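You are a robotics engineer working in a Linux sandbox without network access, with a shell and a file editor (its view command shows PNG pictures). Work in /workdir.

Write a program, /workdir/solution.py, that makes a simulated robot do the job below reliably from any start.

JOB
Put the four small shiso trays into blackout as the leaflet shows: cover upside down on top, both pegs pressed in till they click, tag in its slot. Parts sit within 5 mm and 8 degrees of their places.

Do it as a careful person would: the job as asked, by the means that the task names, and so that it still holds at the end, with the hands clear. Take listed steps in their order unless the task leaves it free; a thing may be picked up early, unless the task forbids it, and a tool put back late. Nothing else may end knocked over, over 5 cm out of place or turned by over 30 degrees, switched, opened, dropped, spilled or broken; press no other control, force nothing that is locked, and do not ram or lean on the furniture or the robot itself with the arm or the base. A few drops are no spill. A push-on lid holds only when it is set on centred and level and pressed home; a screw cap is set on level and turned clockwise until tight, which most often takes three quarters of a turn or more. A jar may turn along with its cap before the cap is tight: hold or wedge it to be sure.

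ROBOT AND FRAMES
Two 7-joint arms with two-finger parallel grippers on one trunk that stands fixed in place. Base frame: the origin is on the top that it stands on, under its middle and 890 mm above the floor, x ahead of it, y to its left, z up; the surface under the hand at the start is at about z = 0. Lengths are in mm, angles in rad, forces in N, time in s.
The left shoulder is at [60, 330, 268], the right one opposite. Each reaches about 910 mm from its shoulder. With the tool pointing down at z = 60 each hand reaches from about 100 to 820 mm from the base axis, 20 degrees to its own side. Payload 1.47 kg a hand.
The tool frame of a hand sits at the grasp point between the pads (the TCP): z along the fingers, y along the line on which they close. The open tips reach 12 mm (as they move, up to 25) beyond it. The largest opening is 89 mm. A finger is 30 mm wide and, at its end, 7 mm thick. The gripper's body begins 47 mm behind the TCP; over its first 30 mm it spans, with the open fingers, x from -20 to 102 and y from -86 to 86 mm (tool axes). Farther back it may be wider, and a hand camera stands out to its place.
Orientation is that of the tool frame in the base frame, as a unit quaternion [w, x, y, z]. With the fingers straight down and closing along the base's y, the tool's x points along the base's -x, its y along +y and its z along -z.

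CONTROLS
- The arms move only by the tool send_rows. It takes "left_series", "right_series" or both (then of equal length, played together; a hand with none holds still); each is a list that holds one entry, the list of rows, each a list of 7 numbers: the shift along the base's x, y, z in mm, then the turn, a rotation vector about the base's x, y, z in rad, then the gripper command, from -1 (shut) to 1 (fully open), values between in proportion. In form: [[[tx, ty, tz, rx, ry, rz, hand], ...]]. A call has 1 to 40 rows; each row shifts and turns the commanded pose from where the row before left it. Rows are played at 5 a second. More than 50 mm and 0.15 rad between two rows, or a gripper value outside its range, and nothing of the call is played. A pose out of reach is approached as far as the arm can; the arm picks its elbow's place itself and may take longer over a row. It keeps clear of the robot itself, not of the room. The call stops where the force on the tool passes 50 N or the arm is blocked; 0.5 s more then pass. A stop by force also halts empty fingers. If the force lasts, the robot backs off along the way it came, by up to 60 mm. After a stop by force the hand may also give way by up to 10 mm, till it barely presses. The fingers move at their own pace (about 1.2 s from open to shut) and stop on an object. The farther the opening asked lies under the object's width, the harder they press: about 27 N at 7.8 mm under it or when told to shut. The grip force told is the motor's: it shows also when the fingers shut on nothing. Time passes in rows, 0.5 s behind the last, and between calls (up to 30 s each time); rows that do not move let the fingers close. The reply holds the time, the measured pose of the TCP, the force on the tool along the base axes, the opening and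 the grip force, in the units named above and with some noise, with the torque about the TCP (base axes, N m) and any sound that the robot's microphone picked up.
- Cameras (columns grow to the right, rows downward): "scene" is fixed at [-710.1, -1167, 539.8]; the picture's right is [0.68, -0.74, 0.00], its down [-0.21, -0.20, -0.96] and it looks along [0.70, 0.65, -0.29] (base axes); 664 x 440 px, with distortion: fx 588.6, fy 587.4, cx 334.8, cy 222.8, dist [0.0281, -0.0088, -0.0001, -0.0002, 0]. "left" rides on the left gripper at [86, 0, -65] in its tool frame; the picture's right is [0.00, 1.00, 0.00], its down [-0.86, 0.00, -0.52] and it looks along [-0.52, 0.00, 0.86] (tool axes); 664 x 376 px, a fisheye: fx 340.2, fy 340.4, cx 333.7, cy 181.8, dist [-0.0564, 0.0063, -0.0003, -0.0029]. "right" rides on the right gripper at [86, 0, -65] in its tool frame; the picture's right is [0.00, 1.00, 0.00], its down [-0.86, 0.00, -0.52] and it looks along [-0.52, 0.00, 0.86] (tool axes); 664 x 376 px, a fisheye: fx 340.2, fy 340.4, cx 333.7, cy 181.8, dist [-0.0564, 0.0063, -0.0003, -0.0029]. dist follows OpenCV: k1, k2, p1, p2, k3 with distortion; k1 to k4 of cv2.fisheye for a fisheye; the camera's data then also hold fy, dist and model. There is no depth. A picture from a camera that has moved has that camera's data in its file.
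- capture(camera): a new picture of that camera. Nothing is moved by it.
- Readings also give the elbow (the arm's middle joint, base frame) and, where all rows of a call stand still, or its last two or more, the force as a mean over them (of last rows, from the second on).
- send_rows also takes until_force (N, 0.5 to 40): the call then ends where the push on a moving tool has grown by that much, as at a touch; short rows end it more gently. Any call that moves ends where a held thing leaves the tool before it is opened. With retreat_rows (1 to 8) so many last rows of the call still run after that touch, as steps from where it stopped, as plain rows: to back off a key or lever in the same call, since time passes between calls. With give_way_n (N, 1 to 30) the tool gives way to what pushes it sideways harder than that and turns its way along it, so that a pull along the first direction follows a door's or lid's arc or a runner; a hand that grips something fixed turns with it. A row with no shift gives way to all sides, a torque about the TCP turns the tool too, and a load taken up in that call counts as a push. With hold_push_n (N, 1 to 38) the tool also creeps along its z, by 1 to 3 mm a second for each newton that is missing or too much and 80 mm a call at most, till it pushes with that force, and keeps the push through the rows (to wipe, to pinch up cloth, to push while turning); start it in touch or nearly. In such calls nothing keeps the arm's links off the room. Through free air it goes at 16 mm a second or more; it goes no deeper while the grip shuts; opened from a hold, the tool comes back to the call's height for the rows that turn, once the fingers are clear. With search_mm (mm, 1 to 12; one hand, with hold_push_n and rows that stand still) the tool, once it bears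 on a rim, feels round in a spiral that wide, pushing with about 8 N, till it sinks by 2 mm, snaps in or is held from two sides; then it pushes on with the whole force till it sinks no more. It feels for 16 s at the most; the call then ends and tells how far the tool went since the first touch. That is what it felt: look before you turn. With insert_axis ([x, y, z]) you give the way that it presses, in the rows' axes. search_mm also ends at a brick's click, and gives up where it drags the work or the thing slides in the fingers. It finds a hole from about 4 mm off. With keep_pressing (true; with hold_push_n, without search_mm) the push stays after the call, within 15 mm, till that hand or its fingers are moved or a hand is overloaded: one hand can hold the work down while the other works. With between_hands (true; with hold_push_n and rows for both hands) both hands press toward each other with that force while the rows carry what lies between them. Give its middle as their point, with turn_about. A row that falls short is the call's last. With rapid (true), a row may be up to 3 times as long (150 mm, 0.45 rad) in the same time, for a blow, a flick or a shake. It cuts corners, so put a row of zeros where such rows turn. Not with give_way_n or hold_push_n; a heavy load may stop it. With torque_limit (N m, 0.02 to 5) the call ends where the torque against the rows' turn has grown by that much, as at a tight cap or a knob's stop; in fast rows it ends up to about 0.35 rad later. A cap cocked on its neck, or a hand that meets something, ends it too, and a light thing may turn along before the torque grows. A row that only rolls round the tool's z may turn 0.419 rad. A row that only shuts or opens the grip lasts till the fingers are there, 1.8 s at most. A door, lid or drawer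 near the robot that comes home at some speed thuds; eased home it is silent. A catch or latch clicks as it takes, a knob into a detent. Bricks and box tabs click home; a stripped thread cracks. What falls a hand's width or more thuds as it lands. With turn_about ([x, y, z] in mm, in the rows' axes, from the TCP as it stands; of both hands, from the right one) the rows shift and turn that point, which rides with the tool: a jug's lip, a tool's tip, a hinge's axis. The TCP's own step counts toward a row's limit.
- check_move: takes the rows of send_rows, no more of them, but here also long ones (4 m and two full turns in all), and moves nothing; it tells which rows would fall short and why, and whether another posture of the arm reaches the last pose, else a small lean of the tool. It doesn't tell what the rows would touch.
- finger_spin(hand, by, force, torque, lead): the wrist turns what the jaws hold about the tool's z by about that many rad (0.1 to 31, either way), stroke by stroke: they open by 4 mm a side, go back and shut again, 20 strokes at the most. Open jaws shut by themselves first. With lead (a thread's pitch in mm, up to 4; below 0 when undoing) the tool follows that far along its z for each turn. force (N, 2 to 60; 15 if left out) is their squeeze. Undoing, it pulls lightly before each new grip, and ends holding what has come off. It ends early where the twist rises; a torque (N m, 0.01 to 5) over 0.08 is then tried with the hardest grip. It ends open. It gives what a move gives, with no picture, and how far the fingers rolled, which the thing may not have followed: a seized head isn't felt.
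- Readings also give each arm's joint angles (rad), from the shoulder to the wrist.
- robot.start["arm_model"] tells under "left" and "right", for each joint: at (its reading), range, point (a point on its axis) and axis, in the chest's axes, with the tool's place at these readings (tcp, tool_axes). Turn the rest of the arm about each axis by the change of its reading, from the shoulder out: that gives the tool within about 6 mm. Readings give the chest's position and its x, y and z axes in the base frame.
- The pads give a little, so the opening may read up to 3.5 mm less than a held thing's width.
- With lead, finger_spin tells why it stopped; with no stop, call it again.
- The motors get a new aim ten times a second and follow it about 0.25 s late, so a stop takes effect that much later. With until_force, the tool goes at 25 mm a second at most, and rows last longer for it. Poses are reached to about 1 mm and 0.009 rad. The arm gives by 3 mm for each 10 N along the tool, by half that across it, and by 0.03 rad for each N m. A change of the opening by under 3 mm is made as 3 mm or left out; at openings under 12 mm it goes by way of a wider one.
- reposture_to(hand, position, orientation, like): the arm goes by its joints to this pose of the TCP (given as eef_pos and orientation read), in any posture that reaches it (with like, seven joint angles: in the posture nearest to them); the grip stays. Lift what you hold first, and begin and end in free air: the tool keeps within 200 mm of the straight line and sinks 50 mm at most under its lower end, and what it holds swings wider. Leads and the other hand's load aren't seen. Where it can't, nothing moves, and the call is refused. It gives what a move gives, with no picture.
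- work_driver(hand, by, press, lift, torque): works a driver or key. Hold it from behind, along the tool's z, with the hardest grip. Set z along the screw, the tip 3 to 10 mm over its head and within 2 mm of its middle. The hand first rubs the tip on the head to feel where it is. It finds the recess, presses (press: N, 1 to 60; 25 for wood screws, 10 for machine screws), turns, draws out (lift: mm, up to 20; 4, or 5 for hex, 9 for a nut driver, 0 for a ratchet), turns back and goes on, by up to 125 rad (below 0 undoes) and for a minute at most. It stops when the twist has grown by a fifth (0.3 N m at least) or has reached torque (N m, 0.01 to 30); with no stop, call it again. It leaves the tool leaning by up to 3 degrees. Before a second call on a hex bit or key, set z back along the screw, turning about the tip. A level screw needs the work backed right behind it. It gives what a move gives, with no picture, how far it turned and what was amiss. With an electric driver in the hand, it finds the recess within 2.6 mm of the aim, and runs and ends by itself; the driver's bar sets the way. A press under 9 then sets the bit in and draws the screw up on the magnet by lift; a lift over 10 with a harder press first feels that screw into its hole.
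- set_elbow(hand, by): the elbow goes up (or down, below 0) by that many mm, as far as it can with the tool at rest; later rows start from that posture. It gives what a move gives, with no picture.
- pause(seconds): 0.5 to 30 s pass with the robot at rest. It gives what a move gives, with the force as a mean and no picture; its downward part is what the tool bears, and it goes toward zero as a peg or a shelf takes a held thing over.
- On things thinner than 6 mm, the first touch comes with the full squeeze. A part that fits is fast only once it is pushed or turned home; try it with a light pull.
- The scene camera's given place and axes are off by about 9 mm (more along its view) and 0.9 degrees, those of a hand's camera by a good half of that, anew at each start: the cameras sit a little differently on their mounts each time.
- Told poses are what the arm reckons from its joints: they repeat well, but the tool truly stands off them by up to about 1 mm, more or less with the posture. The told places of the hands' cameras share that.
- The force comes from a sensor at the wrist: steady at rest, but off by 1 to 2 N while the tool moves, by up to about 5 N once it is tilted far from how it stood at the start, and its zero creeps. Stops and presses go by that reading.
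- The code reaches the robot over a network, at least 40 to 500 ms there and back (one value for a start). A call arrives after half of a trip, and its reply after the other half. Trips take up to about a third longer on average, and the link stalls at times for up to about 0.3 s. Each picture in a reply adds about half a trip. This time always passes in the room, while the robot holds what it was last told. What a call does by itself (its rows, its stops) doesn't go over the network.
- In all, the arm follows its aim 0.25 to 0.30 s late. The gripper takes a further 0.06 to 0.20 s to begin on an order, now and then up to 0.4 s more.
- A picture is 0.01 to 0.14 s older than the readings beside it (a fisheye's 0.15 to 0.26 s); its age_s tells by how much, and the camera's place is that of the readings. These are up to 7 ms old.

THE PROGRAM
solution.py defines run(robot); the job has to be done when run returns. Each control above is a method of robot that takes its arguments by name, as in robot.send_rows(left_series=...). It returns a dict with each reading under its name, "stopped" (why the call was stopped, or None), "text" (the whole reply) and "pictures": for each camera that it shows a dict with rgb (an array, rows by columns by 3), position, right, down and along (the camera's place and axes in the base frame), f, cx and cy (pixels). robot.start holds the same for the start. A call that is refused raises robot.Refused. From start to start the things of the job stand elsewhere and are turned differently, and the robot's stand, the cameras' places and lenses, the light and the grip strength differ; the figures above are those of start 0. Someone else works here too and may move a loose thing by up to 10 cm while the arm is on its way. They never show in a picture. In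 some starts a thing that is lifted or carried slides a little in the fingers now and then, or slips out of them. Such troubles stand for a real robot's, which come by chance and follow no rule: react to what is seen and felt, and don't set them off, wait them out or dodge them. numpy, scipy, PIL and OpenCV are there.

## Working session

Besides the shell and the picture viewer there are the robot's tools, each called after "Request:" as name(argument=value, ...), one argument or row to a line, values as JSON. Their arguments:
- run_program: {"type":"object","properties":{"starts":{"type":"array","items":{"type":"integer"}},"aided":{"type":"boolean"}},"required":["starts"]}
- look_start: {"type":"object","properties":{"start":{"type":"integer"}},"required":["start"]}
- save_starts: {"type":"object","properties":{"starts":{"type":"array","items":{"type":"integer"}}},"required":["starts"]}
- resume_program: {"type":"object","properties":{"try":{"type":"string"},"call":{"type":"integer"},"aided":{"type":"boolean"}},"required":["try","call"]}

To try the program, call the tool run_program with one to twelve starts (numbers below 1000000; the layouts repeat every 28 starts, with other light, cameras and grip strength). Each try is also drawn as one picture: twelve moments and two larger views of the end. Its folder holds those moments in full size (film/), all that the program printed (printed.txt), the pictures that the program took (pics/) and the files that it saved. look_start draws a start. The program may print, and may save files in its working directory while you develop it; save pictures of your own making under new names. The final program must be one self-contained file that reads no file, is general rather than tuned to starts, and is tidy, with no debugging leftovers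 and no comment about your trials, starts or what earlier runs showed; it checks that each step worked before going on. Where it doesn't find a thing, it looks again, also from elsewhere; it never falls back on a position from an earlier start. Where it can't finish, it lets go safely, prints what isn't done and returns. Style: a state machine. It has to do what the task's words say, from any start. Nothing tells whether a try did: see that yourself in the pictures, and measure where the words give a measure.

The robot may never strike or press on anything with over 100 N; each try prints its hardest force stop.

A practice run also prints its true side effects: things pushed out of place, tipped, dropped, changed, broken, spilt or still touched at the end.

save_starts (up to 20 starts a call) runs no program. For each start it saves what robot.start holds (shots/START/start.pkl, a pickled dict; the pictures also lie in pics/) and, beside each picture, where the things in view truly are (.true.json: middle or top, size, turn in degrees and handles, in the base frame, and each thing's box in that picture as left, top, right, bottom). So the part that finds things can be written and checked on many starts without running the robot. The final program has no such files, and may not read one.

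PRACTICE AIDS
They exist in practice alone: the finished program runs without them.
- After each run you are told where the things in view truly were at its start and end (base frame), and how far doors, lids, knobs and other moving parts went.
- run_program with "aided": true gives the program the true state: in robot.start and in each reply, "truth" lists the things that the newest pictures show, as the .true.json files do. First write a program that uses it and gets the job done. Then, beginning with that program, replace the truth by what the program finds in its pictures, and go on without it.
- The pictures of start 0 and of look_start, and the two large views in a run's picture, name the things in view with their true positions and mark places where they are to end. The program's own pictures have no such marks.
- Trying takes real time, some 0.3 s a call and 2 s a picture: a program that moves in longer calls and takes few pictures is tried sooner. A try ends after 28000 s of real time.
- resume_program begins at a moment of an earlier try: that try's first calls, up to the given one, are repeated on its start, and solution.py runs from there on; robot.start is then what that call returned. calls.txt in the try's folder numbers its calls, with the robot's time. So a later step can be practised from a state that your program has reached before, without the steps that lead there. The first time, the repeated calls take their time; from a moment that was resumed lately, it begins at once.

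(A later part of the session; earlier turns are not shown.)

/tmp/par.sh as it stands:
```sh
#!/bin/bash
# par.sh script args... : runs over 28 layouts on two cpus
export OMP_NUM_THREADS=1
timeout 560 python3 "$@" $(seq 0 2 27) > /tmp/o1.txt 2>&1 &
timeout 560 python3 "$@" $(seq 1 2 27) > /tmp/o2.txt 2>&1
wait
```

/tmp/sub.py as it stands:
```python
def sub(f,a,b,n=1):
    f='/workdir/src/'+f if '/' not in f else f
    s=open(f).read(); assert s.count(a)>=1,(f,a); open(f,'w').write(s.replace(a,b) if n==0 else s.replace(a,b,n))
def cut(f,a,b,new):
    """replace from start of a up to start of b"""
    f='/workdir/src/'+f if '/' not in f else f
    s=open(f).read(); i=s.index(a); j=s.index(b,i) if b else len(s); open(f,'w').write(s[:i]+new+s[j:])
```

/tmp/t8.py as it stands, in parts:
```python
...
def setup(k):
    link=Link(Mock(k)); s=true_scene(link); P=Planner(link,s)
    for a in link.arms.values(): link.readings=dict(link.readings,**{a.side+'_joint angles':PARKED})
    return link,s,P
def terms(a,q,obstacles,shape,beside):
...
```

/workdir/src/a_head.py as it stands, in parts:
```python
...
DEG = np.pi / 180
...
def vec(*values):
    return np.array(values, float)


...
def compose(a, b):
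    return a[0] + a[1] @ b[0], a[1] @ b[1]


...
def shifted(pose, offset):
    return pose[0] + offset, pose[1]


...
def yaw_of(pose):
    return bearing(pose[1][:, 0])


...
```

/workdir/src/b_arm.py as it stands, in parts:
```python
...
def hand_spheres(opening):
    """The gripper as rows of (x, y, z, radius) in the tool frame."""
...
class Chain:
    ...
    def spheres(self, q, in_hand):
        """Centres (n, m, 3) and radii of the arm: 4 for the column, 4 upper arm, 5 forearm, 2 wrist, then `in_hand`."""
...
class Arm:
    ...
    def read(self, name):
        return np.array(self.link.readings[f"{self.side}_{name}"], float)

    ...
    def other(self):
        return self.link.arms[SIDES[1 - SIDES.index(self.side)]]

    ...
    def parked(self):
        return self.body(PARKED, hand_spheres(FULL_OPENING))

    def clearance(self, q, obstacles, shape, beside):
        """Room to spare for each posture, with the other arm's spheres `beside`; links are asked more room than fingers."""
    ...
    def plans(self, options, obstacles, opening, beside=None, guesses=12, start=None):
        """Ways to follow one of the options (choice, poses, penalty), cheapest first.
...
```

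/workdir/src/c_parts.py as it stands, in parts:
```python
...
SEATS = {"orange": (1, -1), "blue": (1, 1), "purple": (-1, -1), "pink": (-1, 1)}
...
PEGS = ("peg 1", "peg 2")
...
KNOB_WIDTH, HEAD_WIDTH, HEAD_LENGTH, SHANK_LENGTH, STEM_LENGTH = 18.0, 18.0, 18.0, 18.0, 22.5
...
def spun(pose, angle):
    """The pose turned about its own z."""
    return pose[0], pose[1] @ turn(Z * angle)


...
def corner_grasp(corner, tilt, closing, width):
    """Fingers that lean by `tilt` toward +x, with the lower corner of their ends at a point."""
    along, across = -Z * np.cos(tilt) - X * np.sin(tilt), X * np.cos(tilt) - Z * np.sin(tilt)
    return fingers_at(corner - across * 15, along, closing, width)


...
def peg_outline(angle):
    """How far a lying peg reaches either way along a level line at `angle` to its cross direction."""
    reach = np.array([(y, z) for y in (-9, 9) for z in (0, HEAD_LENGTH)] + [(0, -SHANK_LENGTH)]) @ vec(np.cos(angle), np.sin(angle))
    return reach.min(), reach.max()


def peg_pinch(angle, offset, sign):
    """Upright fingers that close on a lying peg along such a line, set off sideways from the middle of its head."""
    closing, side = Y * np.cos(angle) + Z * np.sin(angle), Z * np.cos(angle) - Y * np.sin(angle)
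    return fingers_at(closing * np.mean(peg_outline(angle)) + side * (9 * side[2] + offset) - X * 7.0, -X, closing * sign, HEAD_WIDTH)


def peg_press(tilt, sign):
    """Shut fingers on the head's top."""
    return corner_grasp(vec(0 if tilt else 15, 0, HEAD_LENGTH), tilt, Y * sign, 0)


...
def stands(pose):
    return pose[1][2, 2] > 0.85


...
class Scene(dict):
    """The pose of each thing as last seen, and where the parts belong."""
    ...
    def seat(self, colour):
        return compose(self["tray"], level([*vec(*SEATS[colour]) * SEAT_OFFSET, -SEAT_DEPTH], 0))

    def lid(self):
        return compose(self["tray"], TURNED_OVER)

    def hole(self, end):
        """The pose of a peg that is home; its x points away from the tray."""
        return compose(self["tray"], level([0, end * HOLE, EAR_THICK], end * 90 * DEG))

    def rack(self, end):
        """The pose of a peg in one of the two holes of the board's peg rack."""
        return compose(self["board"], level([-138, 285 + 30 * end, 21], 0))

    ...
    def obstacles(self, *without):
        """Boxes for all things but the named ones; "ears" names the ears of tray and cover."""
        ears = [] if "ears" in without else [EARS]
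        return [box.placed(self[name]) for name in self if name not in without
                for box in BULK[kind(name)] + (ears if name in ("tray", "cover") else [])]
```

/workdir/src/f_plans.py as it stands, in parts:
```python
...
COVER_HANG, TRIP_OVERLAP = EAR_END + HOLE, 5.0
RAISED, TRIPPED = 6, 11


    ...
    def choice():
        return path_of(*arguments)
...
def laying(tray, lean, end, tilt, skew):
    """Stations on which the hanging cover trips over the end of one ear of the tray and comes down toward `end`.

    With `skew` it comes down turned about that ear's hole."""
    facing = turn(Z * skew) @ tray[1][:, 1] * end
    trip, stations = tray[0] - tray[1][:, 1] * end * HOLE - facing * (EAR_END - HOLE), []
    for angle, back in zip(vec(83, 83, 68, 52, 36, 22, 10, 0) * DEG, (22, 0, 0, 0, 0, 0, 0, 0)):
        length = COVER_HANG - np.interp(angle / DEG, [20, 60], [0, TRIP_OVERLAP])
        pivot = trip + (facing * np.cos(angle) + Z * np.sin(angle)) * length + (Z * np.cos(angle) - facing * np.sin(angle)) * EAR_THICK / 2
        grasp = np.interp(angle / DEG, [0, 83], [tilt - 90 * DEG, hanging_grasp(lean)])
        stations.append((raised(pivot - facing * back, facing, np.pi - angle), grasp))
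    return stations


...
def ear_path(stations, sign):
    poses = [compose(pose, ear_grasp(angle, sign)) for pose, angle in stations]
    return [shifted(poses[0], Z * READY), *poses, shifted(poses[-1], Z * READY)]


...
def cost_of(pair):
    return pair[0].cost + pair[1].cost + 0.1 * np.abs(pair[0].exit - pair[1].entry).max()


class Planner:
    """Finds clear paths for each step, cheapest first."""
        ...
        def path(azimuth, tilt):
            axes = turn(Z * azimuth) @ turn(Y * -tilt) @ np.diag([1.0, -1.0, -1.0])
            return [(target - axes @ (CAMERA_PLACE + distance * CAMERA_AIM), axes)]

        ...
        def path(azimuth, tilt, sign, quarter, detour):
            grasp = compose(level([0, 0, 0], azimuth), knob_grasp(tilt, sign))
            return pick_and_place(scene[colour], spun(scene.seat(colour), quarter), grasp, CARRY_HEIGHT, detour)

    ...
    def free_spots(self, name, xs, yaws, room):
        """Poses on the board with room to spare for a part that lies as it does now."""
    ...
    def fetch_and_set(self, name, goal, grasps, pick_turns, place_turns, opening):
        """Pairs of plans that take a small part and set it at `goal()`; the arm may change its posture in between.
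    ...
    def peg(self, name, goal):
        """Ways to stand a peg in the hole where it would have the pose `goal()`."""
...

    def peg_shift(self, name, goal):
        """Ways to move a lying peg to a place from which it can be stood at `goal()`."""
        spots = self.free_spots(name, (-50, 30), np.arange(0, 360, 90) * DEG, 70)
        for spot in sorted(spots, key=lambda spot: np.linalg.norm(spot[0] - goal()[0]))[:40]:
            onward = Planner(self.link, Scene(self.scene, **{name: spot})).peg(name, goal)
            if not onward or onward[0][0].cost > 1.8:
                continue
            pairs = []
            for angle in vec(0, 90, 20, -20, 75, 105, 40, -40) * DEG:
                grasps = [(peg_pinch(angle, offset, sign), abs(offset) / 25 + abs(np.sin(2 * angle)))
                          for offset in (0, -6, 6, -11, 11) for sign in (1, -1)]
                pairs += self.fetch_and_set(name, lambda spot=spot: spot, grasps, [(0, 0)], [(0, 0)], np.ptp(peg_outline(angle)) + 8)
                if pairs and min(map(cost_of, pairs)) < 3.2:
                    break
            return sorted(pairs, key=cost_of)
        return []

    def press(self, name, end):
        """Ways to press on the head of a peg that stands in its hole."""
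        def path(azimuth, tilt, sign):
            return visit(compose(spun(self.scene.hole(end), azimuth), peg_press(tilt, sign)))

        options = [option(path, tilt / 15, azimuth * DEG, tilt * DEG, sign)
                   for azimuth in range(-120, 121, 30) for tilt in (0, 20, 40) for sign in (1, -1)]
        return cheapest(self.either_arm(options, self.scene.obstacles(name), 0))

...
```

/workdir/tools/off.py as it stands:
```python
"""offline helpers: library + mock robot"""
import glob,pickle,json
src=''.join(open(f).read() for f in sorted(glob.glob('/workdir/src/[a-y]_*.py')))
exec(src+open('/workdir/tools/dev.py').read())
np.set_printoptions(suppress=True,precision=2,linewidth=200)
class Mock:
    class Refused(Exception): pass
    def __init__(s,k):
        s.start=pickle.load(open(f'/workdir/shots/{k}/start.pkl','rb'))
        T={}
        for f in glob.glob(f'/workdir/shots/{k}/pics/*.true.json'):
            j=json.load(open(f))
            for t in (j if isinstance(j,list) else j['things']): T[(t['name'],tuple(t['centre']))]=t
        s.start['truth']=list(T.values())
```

```bash
cd /workdir && export OMP_NUM_THREADS=1 && cat > /tmp/t9.py <<'E'
__name__='x'
exec(open('/tmp/t8.py').read())
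for k,side in ((17,'right'),):
  for dx,dy,dyaw in ((0,0,0),(30,-30,0),(0,-40,0),(20,-35,10),(10,-25,10)):
    link,s,P=setup(k)
    s['tray']=spun(shifted(s['tray'],vec(dx,dy,0)),dyaw*DEG)
    for c in SEATS: s[c]=s.seat(c)
    print('==',k,s['tray'][0],yaw_of(s['tray'])/DEG)
    obs=s.obstacles('ears','cover'); a=link.arms[side]
    for skew in ((0,5,10,14) if dx==dy==0 else (0,)):
      for sign in (1,):
          for lean in (5,20,30,45):
                o=[(0,ear_path(laying(s['tray'],lean*DEG,-1,0,skew*DEG),sign)[1:],0)]
                oc=a.clearance; a.clearance=lambda q,*x:np.full(len(q),10.)
                ps=a.plans(o,obs,40,guesses=80); a.clearance=oc
                if not ps: print(skew,sign,lean,'no IK'); continue
                B=a.other.parked()
                r=[(a.clearance(p.postures,obs,hand_spheres(40),B).min(),i) for i,p in enumerate(ps)]
                m,i=max(r); p=ps[i]
                cs,rs=a.chain.spheres(p.postures,hand_spheres(40)); co=np.flatnonzero(rs>9)
                d=np.linalg.norm(cs[:,co,None]-B[0],axis=-1)-rs[co,None]-B[1]; w=np.unravel_index(d.argmin(),d.shape)
                print(skew,sign,lean,len(ps),round(m,1),'cost',round(p.cost,1),terms(a,p.postures,obs,hand_spheres(40),B),'step',w[0],'of',len(cs),cs[w[0],co[w[1]]],rs[co[w[1]]],'vs',w[2],B[0][w[2]],B[1][w[2]])
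E
python3 /tmp/t9.py | sed 's/np.float64//g'
```

```text
== 17 [285.84 268.    48.  ] -89.00000000000001
0 1 5 no IK
0 1 20 no IK
0 1 30 41 -27.5 cost 0.9 {'other': (-27.5)} step 13 of 16 [145.9  265.54 272.86] 48.0 vs 3 [ 60.  330.  268.2] 72.0
0 1 45 29 -32.9 cost 0.8 {'other': (-32.9)} step 10 of 16 [136.83 279.4  272.3 ] 38.0 vs 3 [ 60.  330.  268.2] 72.0
5 1 5 no IK
5 1 20 37 -11.3 cost 3.4 {'other': (-11.3)} step 15 of 16 [145.86 255.62 263.06] 38.0 vs 3 [ 60.  330.  268.2] 72.0
5 1 30 41 -12.3 cost 0.8 {'other': (-12.3)} step 10 of 16 [144.39 255.47 273.55] 38.0 vs 3 [ 60.  330.  268.2] 72.0
5 1 45 28 -17.1 cost 0.7 {'other': (-17.1)} step 10 of 16 [137.11 254.7  272.3 ] 38.0 vs 3 [ 60.  330.  268.2] 72.0
10 1 5 no IK
10 1 20 32 -2.6 cost 1.9 {'box0[286. 268.  42.]': ((-2.6), 49), 'box25[-100.    0.  440.]': ((-0.7), 8)} step 15 of 16 [139.03 278.92 183.06] 11.0 vs 2 [ 60.  330.  188.2] 66.0
10 1 30 36 -2.6 cost 1.4 {'box0[286. 268.  42.]': ((-2.6), 49)} step 15 of 16 [139.03 278.92 183.06] 11.0 vs 2 [ 60.  330.  188.2] 66.0
10 1 45 34 -2.6 cost 1.3 {'box0[286. 268.  42.]': ((-2.6), 49)} step 15 of 16 [139.03 278.92 183.06] 11.0 vs 2 [ 60.  330.  188.2] 66.0
14 1 5 no IK
14 1 20 37 -3.9 cost 1.6 {'box0[286. 268.  42.]': ((-3.9), 49)} step 15 of 16 [139.11 259.31 183.06] 11.0 vs 2 [ 60.  330.  188.2] 66.0
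14 1 30 40 -3.9 cost 0.9 {'box0[286. 268.  42.]': ((-3.9), 49)} step 15 of 16 [139.11 259.31 183.06] 11.0 vs 2 [ 60.  330.  188.2] 66.0
14 1 45 36 -3.9 cost 1.2 {'box0[286. 268.  42.]': ((-3.9), 49)} step 15 of 16 [139.11 259.31 183.06] 11.0 vs 2 [ 60.  330.  188.2] 66.0
== 17 [315.84 238.    48.  ] -89.00000000000001
0 1 5 no IK
0 1 20 39 4.8 cost 1.9 {} step 13 of 16 [175.9  235.54 272.86] 48.0 vs 3 [ 60.  330.  268.2] 72.0
0 1 30 42 4.8 cost 1.0 {} step 12 of 16 [171.31 235.46 296.93] 48.0 vs 3 [ 60.  330.  268.2] 72.0
0 1 45 31 4.8 cost 1.3 {} step 10 of 16 [166.83 249.4  272.3 ] 38.0 vs 3 [ 60.  330.  268.2] 72.0
== 17 [285.84 228.    48.  ] -89.00000000000001
0 1 5 no IK
0 1 20 40 -0.3 cost 1.2 {'other': (-0.3)} step 15 of 16 [145.62 239.55 263.06] 38.0 vs 3 [ 60.  330.  268.2] 72.0
0 1 30 32 -1.4 cost 0.6 {'other': (-1.4)} step 11 of 16 [141.15 239.48 246.14] 38.0 vs 3 [ 60.  330.  268.2] 72.0
0 1 45 32 -6.1 cost 0.6 {'other': (-6.1)} step 10 of 16 [136.83 239.4  272.3 ] 38.0 vs 3 [ 60.  330.  268.2] 72.0
== 17 [305.84 233.    48.  ] -79.00000000000001
0 1 5 no IK
0 1 20 42 4.8 cost 1.4 {} step 15 of 16 [156.58 267.15 183.06] 11.0 vs 2 [ 60.  330.  188.2] 66.0
0 1 30 41 4.8 cost 1.3 {} step 15 of 16 [156.58 267.15 183.06] 11.0 vs 2 [ 60.  330.  188.2] 66.0
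0 1 45 30 4.8 cost 1.2 {} step 9 of 16 [161.63 229.42 269.25] 33.0 vs 3 [ 60.  330.  268.2] 72.0
== 17 [295.84 243.    48.  ] -79.00000000000001
0 1 5 no IK
0 1 20 42 4.8 cost 2.4 {} step 15 of 16 [146.58 277.15 183.06] 11.0 vs 2 [ 60.  330.  188.2] 66.0
0 1 30 42 4.8 cost 1.4 {} step 15 of 16 [146.58 277.15 183.06] 11.0 vs 2 [ 60.  330.  188.2] 66.0
0 1 45 30 4.8 cost 1.3 {} step 9 of 16 [151.63 239.42 269.25] 33.0 vs 3 [ 60.  330.  268.2] 72.0
```

```bash
cd /workdir && export OMP_NUM_THREADS=1 && python3 - <<'E'
exec(open('/tmp/sub.py').read())
sub('f_plans.py','zip(vec(83, 83, 68, 52, 36, 22, 10, 0) * DEG,','zip(vec(83, 83, 68, 52, 36, 22, 10, abs(skew) / DEG / 8) * DEG,')
E
python3 /tmp/t5.py c 17 17 17 & python3 /tmp/t5.py c 13 8 14; wait
```

```text
13 lay l2 cover NONE shift r2.0 [492.5  100.    59.06] (47, 0, 3.141592653589793, 1, 235) t 2
17 lay r1 cover r2.5 t 3
17 lay r1 cover r2.5 t 3
17 lay r1 cover r2.5 t 3
8 lay lr28 cover NONE shift r1.5 [ 245.38 -721.03   59.06] (15, 0, 0, 1, 170) t 7
14 lay lr38 cover NONE shift r1.6 [ 452.23 -472.77   59.06] (30, 3.141592653589793, 3.141592653589793, 1, 170) t 7
```

```bash
cd /workdir && /tmp/par.sh /tmp/t5.py s; cat /tmp/o1.txt /tmp/o2.txt
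```

```text
0 
    L:NONE NONE rack NONE shift r2.5k3s0 o26 then r1.6k0s0/r0.9k1s0 
    L:r2.0k3s20 r2.2k1s0 rack l1.9k1s0 shift r2.1k0s0 o26 then r1.7k1s0/r1.0k1s0 
    press r0.7 r0.3 tag r2.0k1s180 t 10
2 
    S:r1.3k0s0 r1.1k1s0 
    L:NONE NONE rack NONE shift r1.7k3s0 o44 then r1.3k0s0/r1.1k1s0 
    press r0.6 l0.3 tag r2.2k2s180 t 10
4 
    S:r1.8k0s-20 r1.7k0s0 
    L:NONE NONE rack NONE shift r1.7k0s0 o44 then r1.1k0s0/r1.6k0s0 
    press r0.3 l0.3 tag r2.3k5s0 t 9
6 
    S:l1.9k0s0 r1.4k1s0 
    L:l2.3k3s-20 r3.2k3s60 rack l2.6k3s0 shift r2.2k1s0 o26 then l1.7k3s0/r1.1k1s0 
    press l0.3 l0.3 tag r2.1k4s180 t 9
8 
    L:NONE NONE rack NONE shift l1.8k4s0 o44 then r1.5k0s0/r1.0k1s0 
    L:NONE NONE rack NONE shift r1.7k0s0 o44 then r1.6k0s0/r1.1k1s0 
    press r0.7 r0.3 tag l2.1k1s0 t 9
10 
    L:NONE NONE rack NONE shift l2.3k1s0 o26 then r1.4k0s0/r1.1k1s0 
    L:NONE NONE rack NONE shift l2.2k1s0 o26 then r1.7k1s0/r1.1k1s0 
    press r0.6 l0.3 tag l2.4k5s180 t 9
12 
    S:l2.2k3s0 r1.3k0s0 
    L:NONE NONE rack NONE shift r2.1k1s0 o26 then l1.8k3s0/r1.2k1s0 
    press l0.3 l0.3 tag r1.6k2s180 t 8
14 
    S:r1.2k0s0 r1.1k1s0 
    L:NONE NONE rack NONE shift r1.9k9s0 o44 then r1.3k0s0/r1.0k1s0 
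    press r0.5 l0.3 tag r1.9k3s180 t 8
16 
    S:r1.2k1s0 r1.6k0s0 
    S:r1.2k1s0 r1.7k0s0 
    press l0.3 r0.7 tag r1.2k1s0 t 8
18 
    S:l1.9k0s0 r1.2k1s0 
    L:NONE NONE rack NONE shift r2.1k1s0 o26 then l1.7k3s0/r1.0k1s0 
    press l0.3 r0.3 tag r2.2k4s180 t 8
20 
    S:r1.2k0s0 r1.1k1s0 
    L:r2.7k3s20 l2.1k3s0 rack l2.4k3s0 shift r2.1k0s0 o26 then r1.1k0s0/r1.0k1s0 
    press r0.3 r0.3 tag r2.4k5s180 t 9
22 
    L:NONE NONE rack NONE shift l2.1k1s0 o26 then r1.3k0s0/r1.1k1s0 
    L:r2.5k1s0 r2.1k1s0 rack r2.5k1s0 shift r2.5k4s0 o26 then r1.3k0s0/r1.0k1s0 
    press r0.6 l0.3 tag r2.1k2s180 t 10
24 
    L:NONE NONE rack NONE shift r2.3k5s0 o26 then r1.3k0s0/r1.0k1s0 
    L:r1.5k2s0 r1.8k2s20 rack r2.3k2s0 shift l2.2k1s0 o26 then r1.3k0s0/r1.0k1s0 
    press r0.6 l0.3 tag r2.1k2s180 t 10
26 
    L:r2.5k3s0 r2.8k3s60 rack l2.4k3s0 shift l2.1k0s0 o26 then l1.9k3s0/r1.2k1s0 
    L:NONE NONE rack NONE shift r2.7k7s0 o45 then l1.8k3s0/r1.1k1s0 
    press l0.3 r0.3 tag r1.6k1s180 t 12
1 
    L:NONE NONE rack NONE shift r2.0k9s0 o44 then r1.3k0s0/r1.1k1s0 
    L:NONE NONE rack NONE shift r2.6k1s0 o38 then r1.5k0s0/r1.0k1s0 
    press r0.6 l0.3 tag l2.1k1s0 t 11
3 
    S:r1.3k0s0 r1.0k1s0 
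    S:r1.3k0s0 r1.1k1s0 
    press r0.6 l0.3 tag r2.0k2s180 t 9
5 
    S:r1.2k1s0 r1.8k0s0 
    L:NONE NONE rack NONE shift l2.0k4s0 o44 then r1.0k1s0/r1.7k0s0 
    press r0.3 r1.0 tag r1.5k1s0 t 10
7 
    S:l3.3k5s60 l2.9k3s20 
    L:NONE NONE rack NONE shift r3.3k1s0 o45 then l3.3k5s60/l3.3k5s40 
    press l0.3 l0.3 tag l2.0k2s180 t 5
9 
    S:r1.5k0s0 r1.3k1s0 
    L:NONE NONE rack NONE shift l2.0k5s0 o44 then r1.3k0s0/r1.0k1s0 
    press r0.6 l0.3 tag l2.0k1s0 t 8
11 
    S:r1.5k0s0 r1.2k1s0 
    S:r1.4k0s0 r1.1k1s0 
    press r0.6 r0.3 tag r2.0k2s180 t 7
13 
    S:r1.1k1s0 r2.0k1s0 
    L:NONE NONE rack NONE shift r2.1k1s0 o26 then r1.1k1s0/l1.5k0s0 
    press r0.3 l0.4 tag r2.1k1s0 t 7
15 
    S:r1.6k0s0 r1.2k1s0 
    L:NONE NONE rack NONE shift l2.8k7s0 o26 then r1.6k1s0/l1.3k0s0 
    press r0.6 l0.3 tag r2.4k2s180 t 8
17 
    L:NONE NONE rack NONE shift l3.5k8s0 o45 then l2.0k1s0/l4.2k5s80 
    L:l4.0k3s-60 NONE rack l3.4k3s0 shift NONE then l2.0k1s0/l4.3k5s80 
    press l0.3 l3.6 tag l1.5k0s0 t 4
19 
    L:NONE NONE rack NONE shift NONE then l1.7k3s0/l1.9k2s0 
    S:l2.1k1s0 l2.4k3s0 
    press l0.3 l0.6 tag l2.2k0s0 t 5
21 
    L:NONE NONE rack NONE shift r2.0k9s0 o44 then r1.6k0s0/r1.5k1s20 
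    L:r2.2k3s0 r2.2k3s0 rack l3.3k3s0 shift r1.8k1s0 o26 then r1.5k0s0/r1.2k1s0 
    press r0.8 r0.3 tag r2.0k3s180 t 10
23 
    L:NONE NONE rack NONE shift r2.7k0s0 o26 then r1.2k0s0/r1.3k1s0 
    L:NONE NONE rack NONE shift r2.5k2s0 o44 then r1.6k0s0/r1.5k1s0 
    press r0.3 l0.3 tag r3.8k5s180 t 8
25 
    S:l1.7k3s0 l2.0k2s0 
    S:l2.2k3s0 l2.4k3s0 
    press r0.3 l0.6 tag l2.4k0s0 t 4
27 
    L:r1.7k3s0 r2.3k3s0 rack l2.5k3s0 shift r2.5k9s0 o26 then r1.2k0s0/r1.1k1s0 
    L:NONE l3.1k3s0 rack l3.4k3s0 shift r2.1k7s0 o44 then r1.4k0s0/r1.2k1s0 
    press r0.5 r0.3 tag r1.9k3s180 t 10
```

```bash
cd /workdir && export OMP_NUM_THREADS=1 && python3 - <<'E'
exec(open('/tmp/sub.py').read())
cut('c_parts.py','def peg_pinch','def peg_press','''def peg_pinch(angle, offset, tilt, sign):
    """Fingers that close on a lying peg along such a line, set off sideways from the middle of its head."""
    closing, side = Y * np.cos(angle) + Z * np.sin(angle), Z * np.cos(angle) - Y * np.sin(angle)
    ground = closing * np.mean(peg_outline(angle)) + side * 9 * side[2] - X * 9, np.column_stack([-side, closing, X])
    return compose(ground, corner_grasp(vec(15 - tilt / DEG / 3 + offset, 0, 2), tilt, Y * sign, HEAD_WIDTH))


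''')
cut('f_plans.py','    def peg_shift','    def press','''    def peg_shift(self, name, goal):
        """Ways to move a lying peg to a place from which it can be stood at `goal()`."""
        spots = self.free_spots(name, (-50, 30), np.arange(0, 360, 90) * DEG, 70)
        spots.sort(key=lambda spot: np.linalg.norm(spot[0] - goal()[0]) + np.linalg.norm(spot[0] - self.scene[name][0]) / 2)
        onward = ((spot, Planner(self.link, Scene(self.scene, **{name: spot})).peg(name, goal)) for spot in spots[:32])
        for spot in cheapest((spot for spot, pairs in onward if pairs and cost_of(pairs[0]) < EASY_PEG - 0.3), 1):
            pairs = []
            for tilt, angle in itertools.product(vec(0, 25, 45) * DEG, vec(0, 90, 20, -20, 75, 105, 40, -40) * DEG):
                offsets = (0, -6, 6, -11, 11) if tilt == 0 else (0, -3, 3)
                grasps = [(peg_pinch(angle + half, offset, tilt, sign), abs(offset) / 25 + abs(np.sin(2 * angle)))
                          for offset in offsets for sign in (1, -1) for half in ((0, np.pi) if tilt else (0,))]
                pairs += self.fetch_and_set(name, lambda: spot, grasps, [(0, 0)], [(0, 0)], np.ptp(peg_outline(angle)) + 8)
                if pairs and min(map(cost_of, pairs)) < 3.2:
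                    break
            return sorted(pairs, key=cost_of)
        return []

''')
sub('f_plans.py','RAISED, TRIPPED = 6, 11','RAISED, TRIPPED = 6, 11\nEASY_PEG = 3.3')
E
cat > /tmp/t10.py <<'E'
__name__='x'
exec(open('/tmp/t8.py').read())
def c2(ps): return f'{ps[0][0].arm.side[0]}{cost_of(ps[0]):.1f}k{ps[0][0].choice.arguments[0]}o{ps[0][0].opening:.0f}t{np.arccos(-ps[0][0].path[1][1][2,2])/DEG:.0f}' if ps else 'NONE'
for k in map(int,sys.argv[1:]):
    t0=time.process_time(); link,s,P=setup(k); out=[]
    for c in SEATS: s[c]=s.seat(c)
    s['cover']=s.lid()
    for n in PEGS:
        if stands(s[n]): continue
        free=[e for e in (1,-1) if all(np.linalg.norm(s[m][0]-s.rack(e)[0])>10 for m in PEGS)][0]
        out.append(' | '+' '.join(c2(P.peg_shift(n,g)) for g in (lambda:s.hole(1),lambda:s.hole(-1),lambda:s.rack(free))))
    print(k,*out,f't {time.process_time()-t0:.0f}',flush=True)
E
/tmp/par.sh /tmp/t10.py;  cat /tmp/o1.txt /tmp/o2.txt | sort -n
```

```text
0  | r3.5k5o26t0 l2.6k0o26t0 r2.2k1o26t0  | r2.1k3o26t25 r2.4k0o26t0 r2.4k0o26t0 t 10
1  | r3.2k4o44t25 r2.3k3o44t0 r2.3k3o44t0  | r3.6k5o38t25 r3.0k3o38t0 r2.8k1o38t0 t 9
2  | r2.1k2o44t25 r1.8k5o44t0 r1.7k5o44t0 t 4
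3 t 0
4  | NONE r2.5k8o44t0 r2.6k2o44t0 t 6
5  | r2.3k7o44t0 r2.2k6o44t25 r2.0k7o44t0 t 3
6  | r2.1k1o26t0 r2.4k1o26t0 r2.5k1o26t0 t 5
7  | r2.9k1o44t25 r3.0k0o26t0 r3.2k4o26t25 t 4
8  | r3.0k3o44t0 l1.9k3o44t0 r1.8k3o44t0  | r2.0k1o44t0 l1.5k1o44t0 r1.8k0o44t0 t 4
9  | r3.1k4o45t45 r2.2k1o44t0 l2.1k1o44t0 t 5
10  | r2.2k2o44t25 l2.5k3o26t0 r2.5k1o26t0  | r4.3k1o44t0 l2.2k1o26t0 l2.5k1o26t0 t 10
11 t 0
12  | r2.2k1o26t0 r2.2k1o26t0 r2.5k3o26t0 t 4
13  | r2.2k1o26t0 r2.2k1o26t0 r2.4k1o26t0 t 3
14  | r2.7k6o45t25 r1.9k7o44t0 r1.9k7o44t0 t 4
15  | r3.1k2o44t25 l3.1k8o26t0 l2.8k8o26t0 t 3
16 t 0
17  | NONE NONE l3.1k6o45t0  | NONE NONE l3.1k3o45t25 t 14
18  | r2.6k1o26t0 r2.2k1o26t0 r2.6k1o26t0 t 4
19  | l3.2k0o26t45 l4.1k0o26t25 l4.2k0o26t25 t 5
20  | l3.1k1o26t0 r2.3k0o26t0 r2.5k1o26t0 t 3
21  | r3.2k6o45t25 r2.4k7o44t0 r2.1k7o44t0  | r2.9k1o26t0 r2.1k1o26t0 r2.5k5o26t0 t 5
22  | r3.2k5o45t25 l2.4k1o26t0 l2.4k1o26t0  | r2.9k2o26t0 l2.6k7o26t0 r2.9k3o26t0 t 6
23  | r3.1k0o26t0 r2.0k0o26t0 r2.1k0o26t0  | r2.7k5o44t0 r2.7k8o44t0 r3.2k8o26t0 t 5
24  | l3.1k5o45t25 r2.5k3o26t0 r2.5k3o26t0  | r3.0k7o26t25 l2.2k1o26t0 l2.4k1o26t0 t 7
25 t 0
26  | l2.4k0o26t0 l2.3k0o26t0 r2.3k1o26t0  | r2.7k9o45t0 r2.7k9o45t0 r2.7k5o45t0 t 6
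27  | l2.9k1o44t0 r2.7k7o26t0 r2.8k7o26t0  | r3.0k10o45t25 r2.2k9o44t0 r2.4k9o44t0 t 6
```

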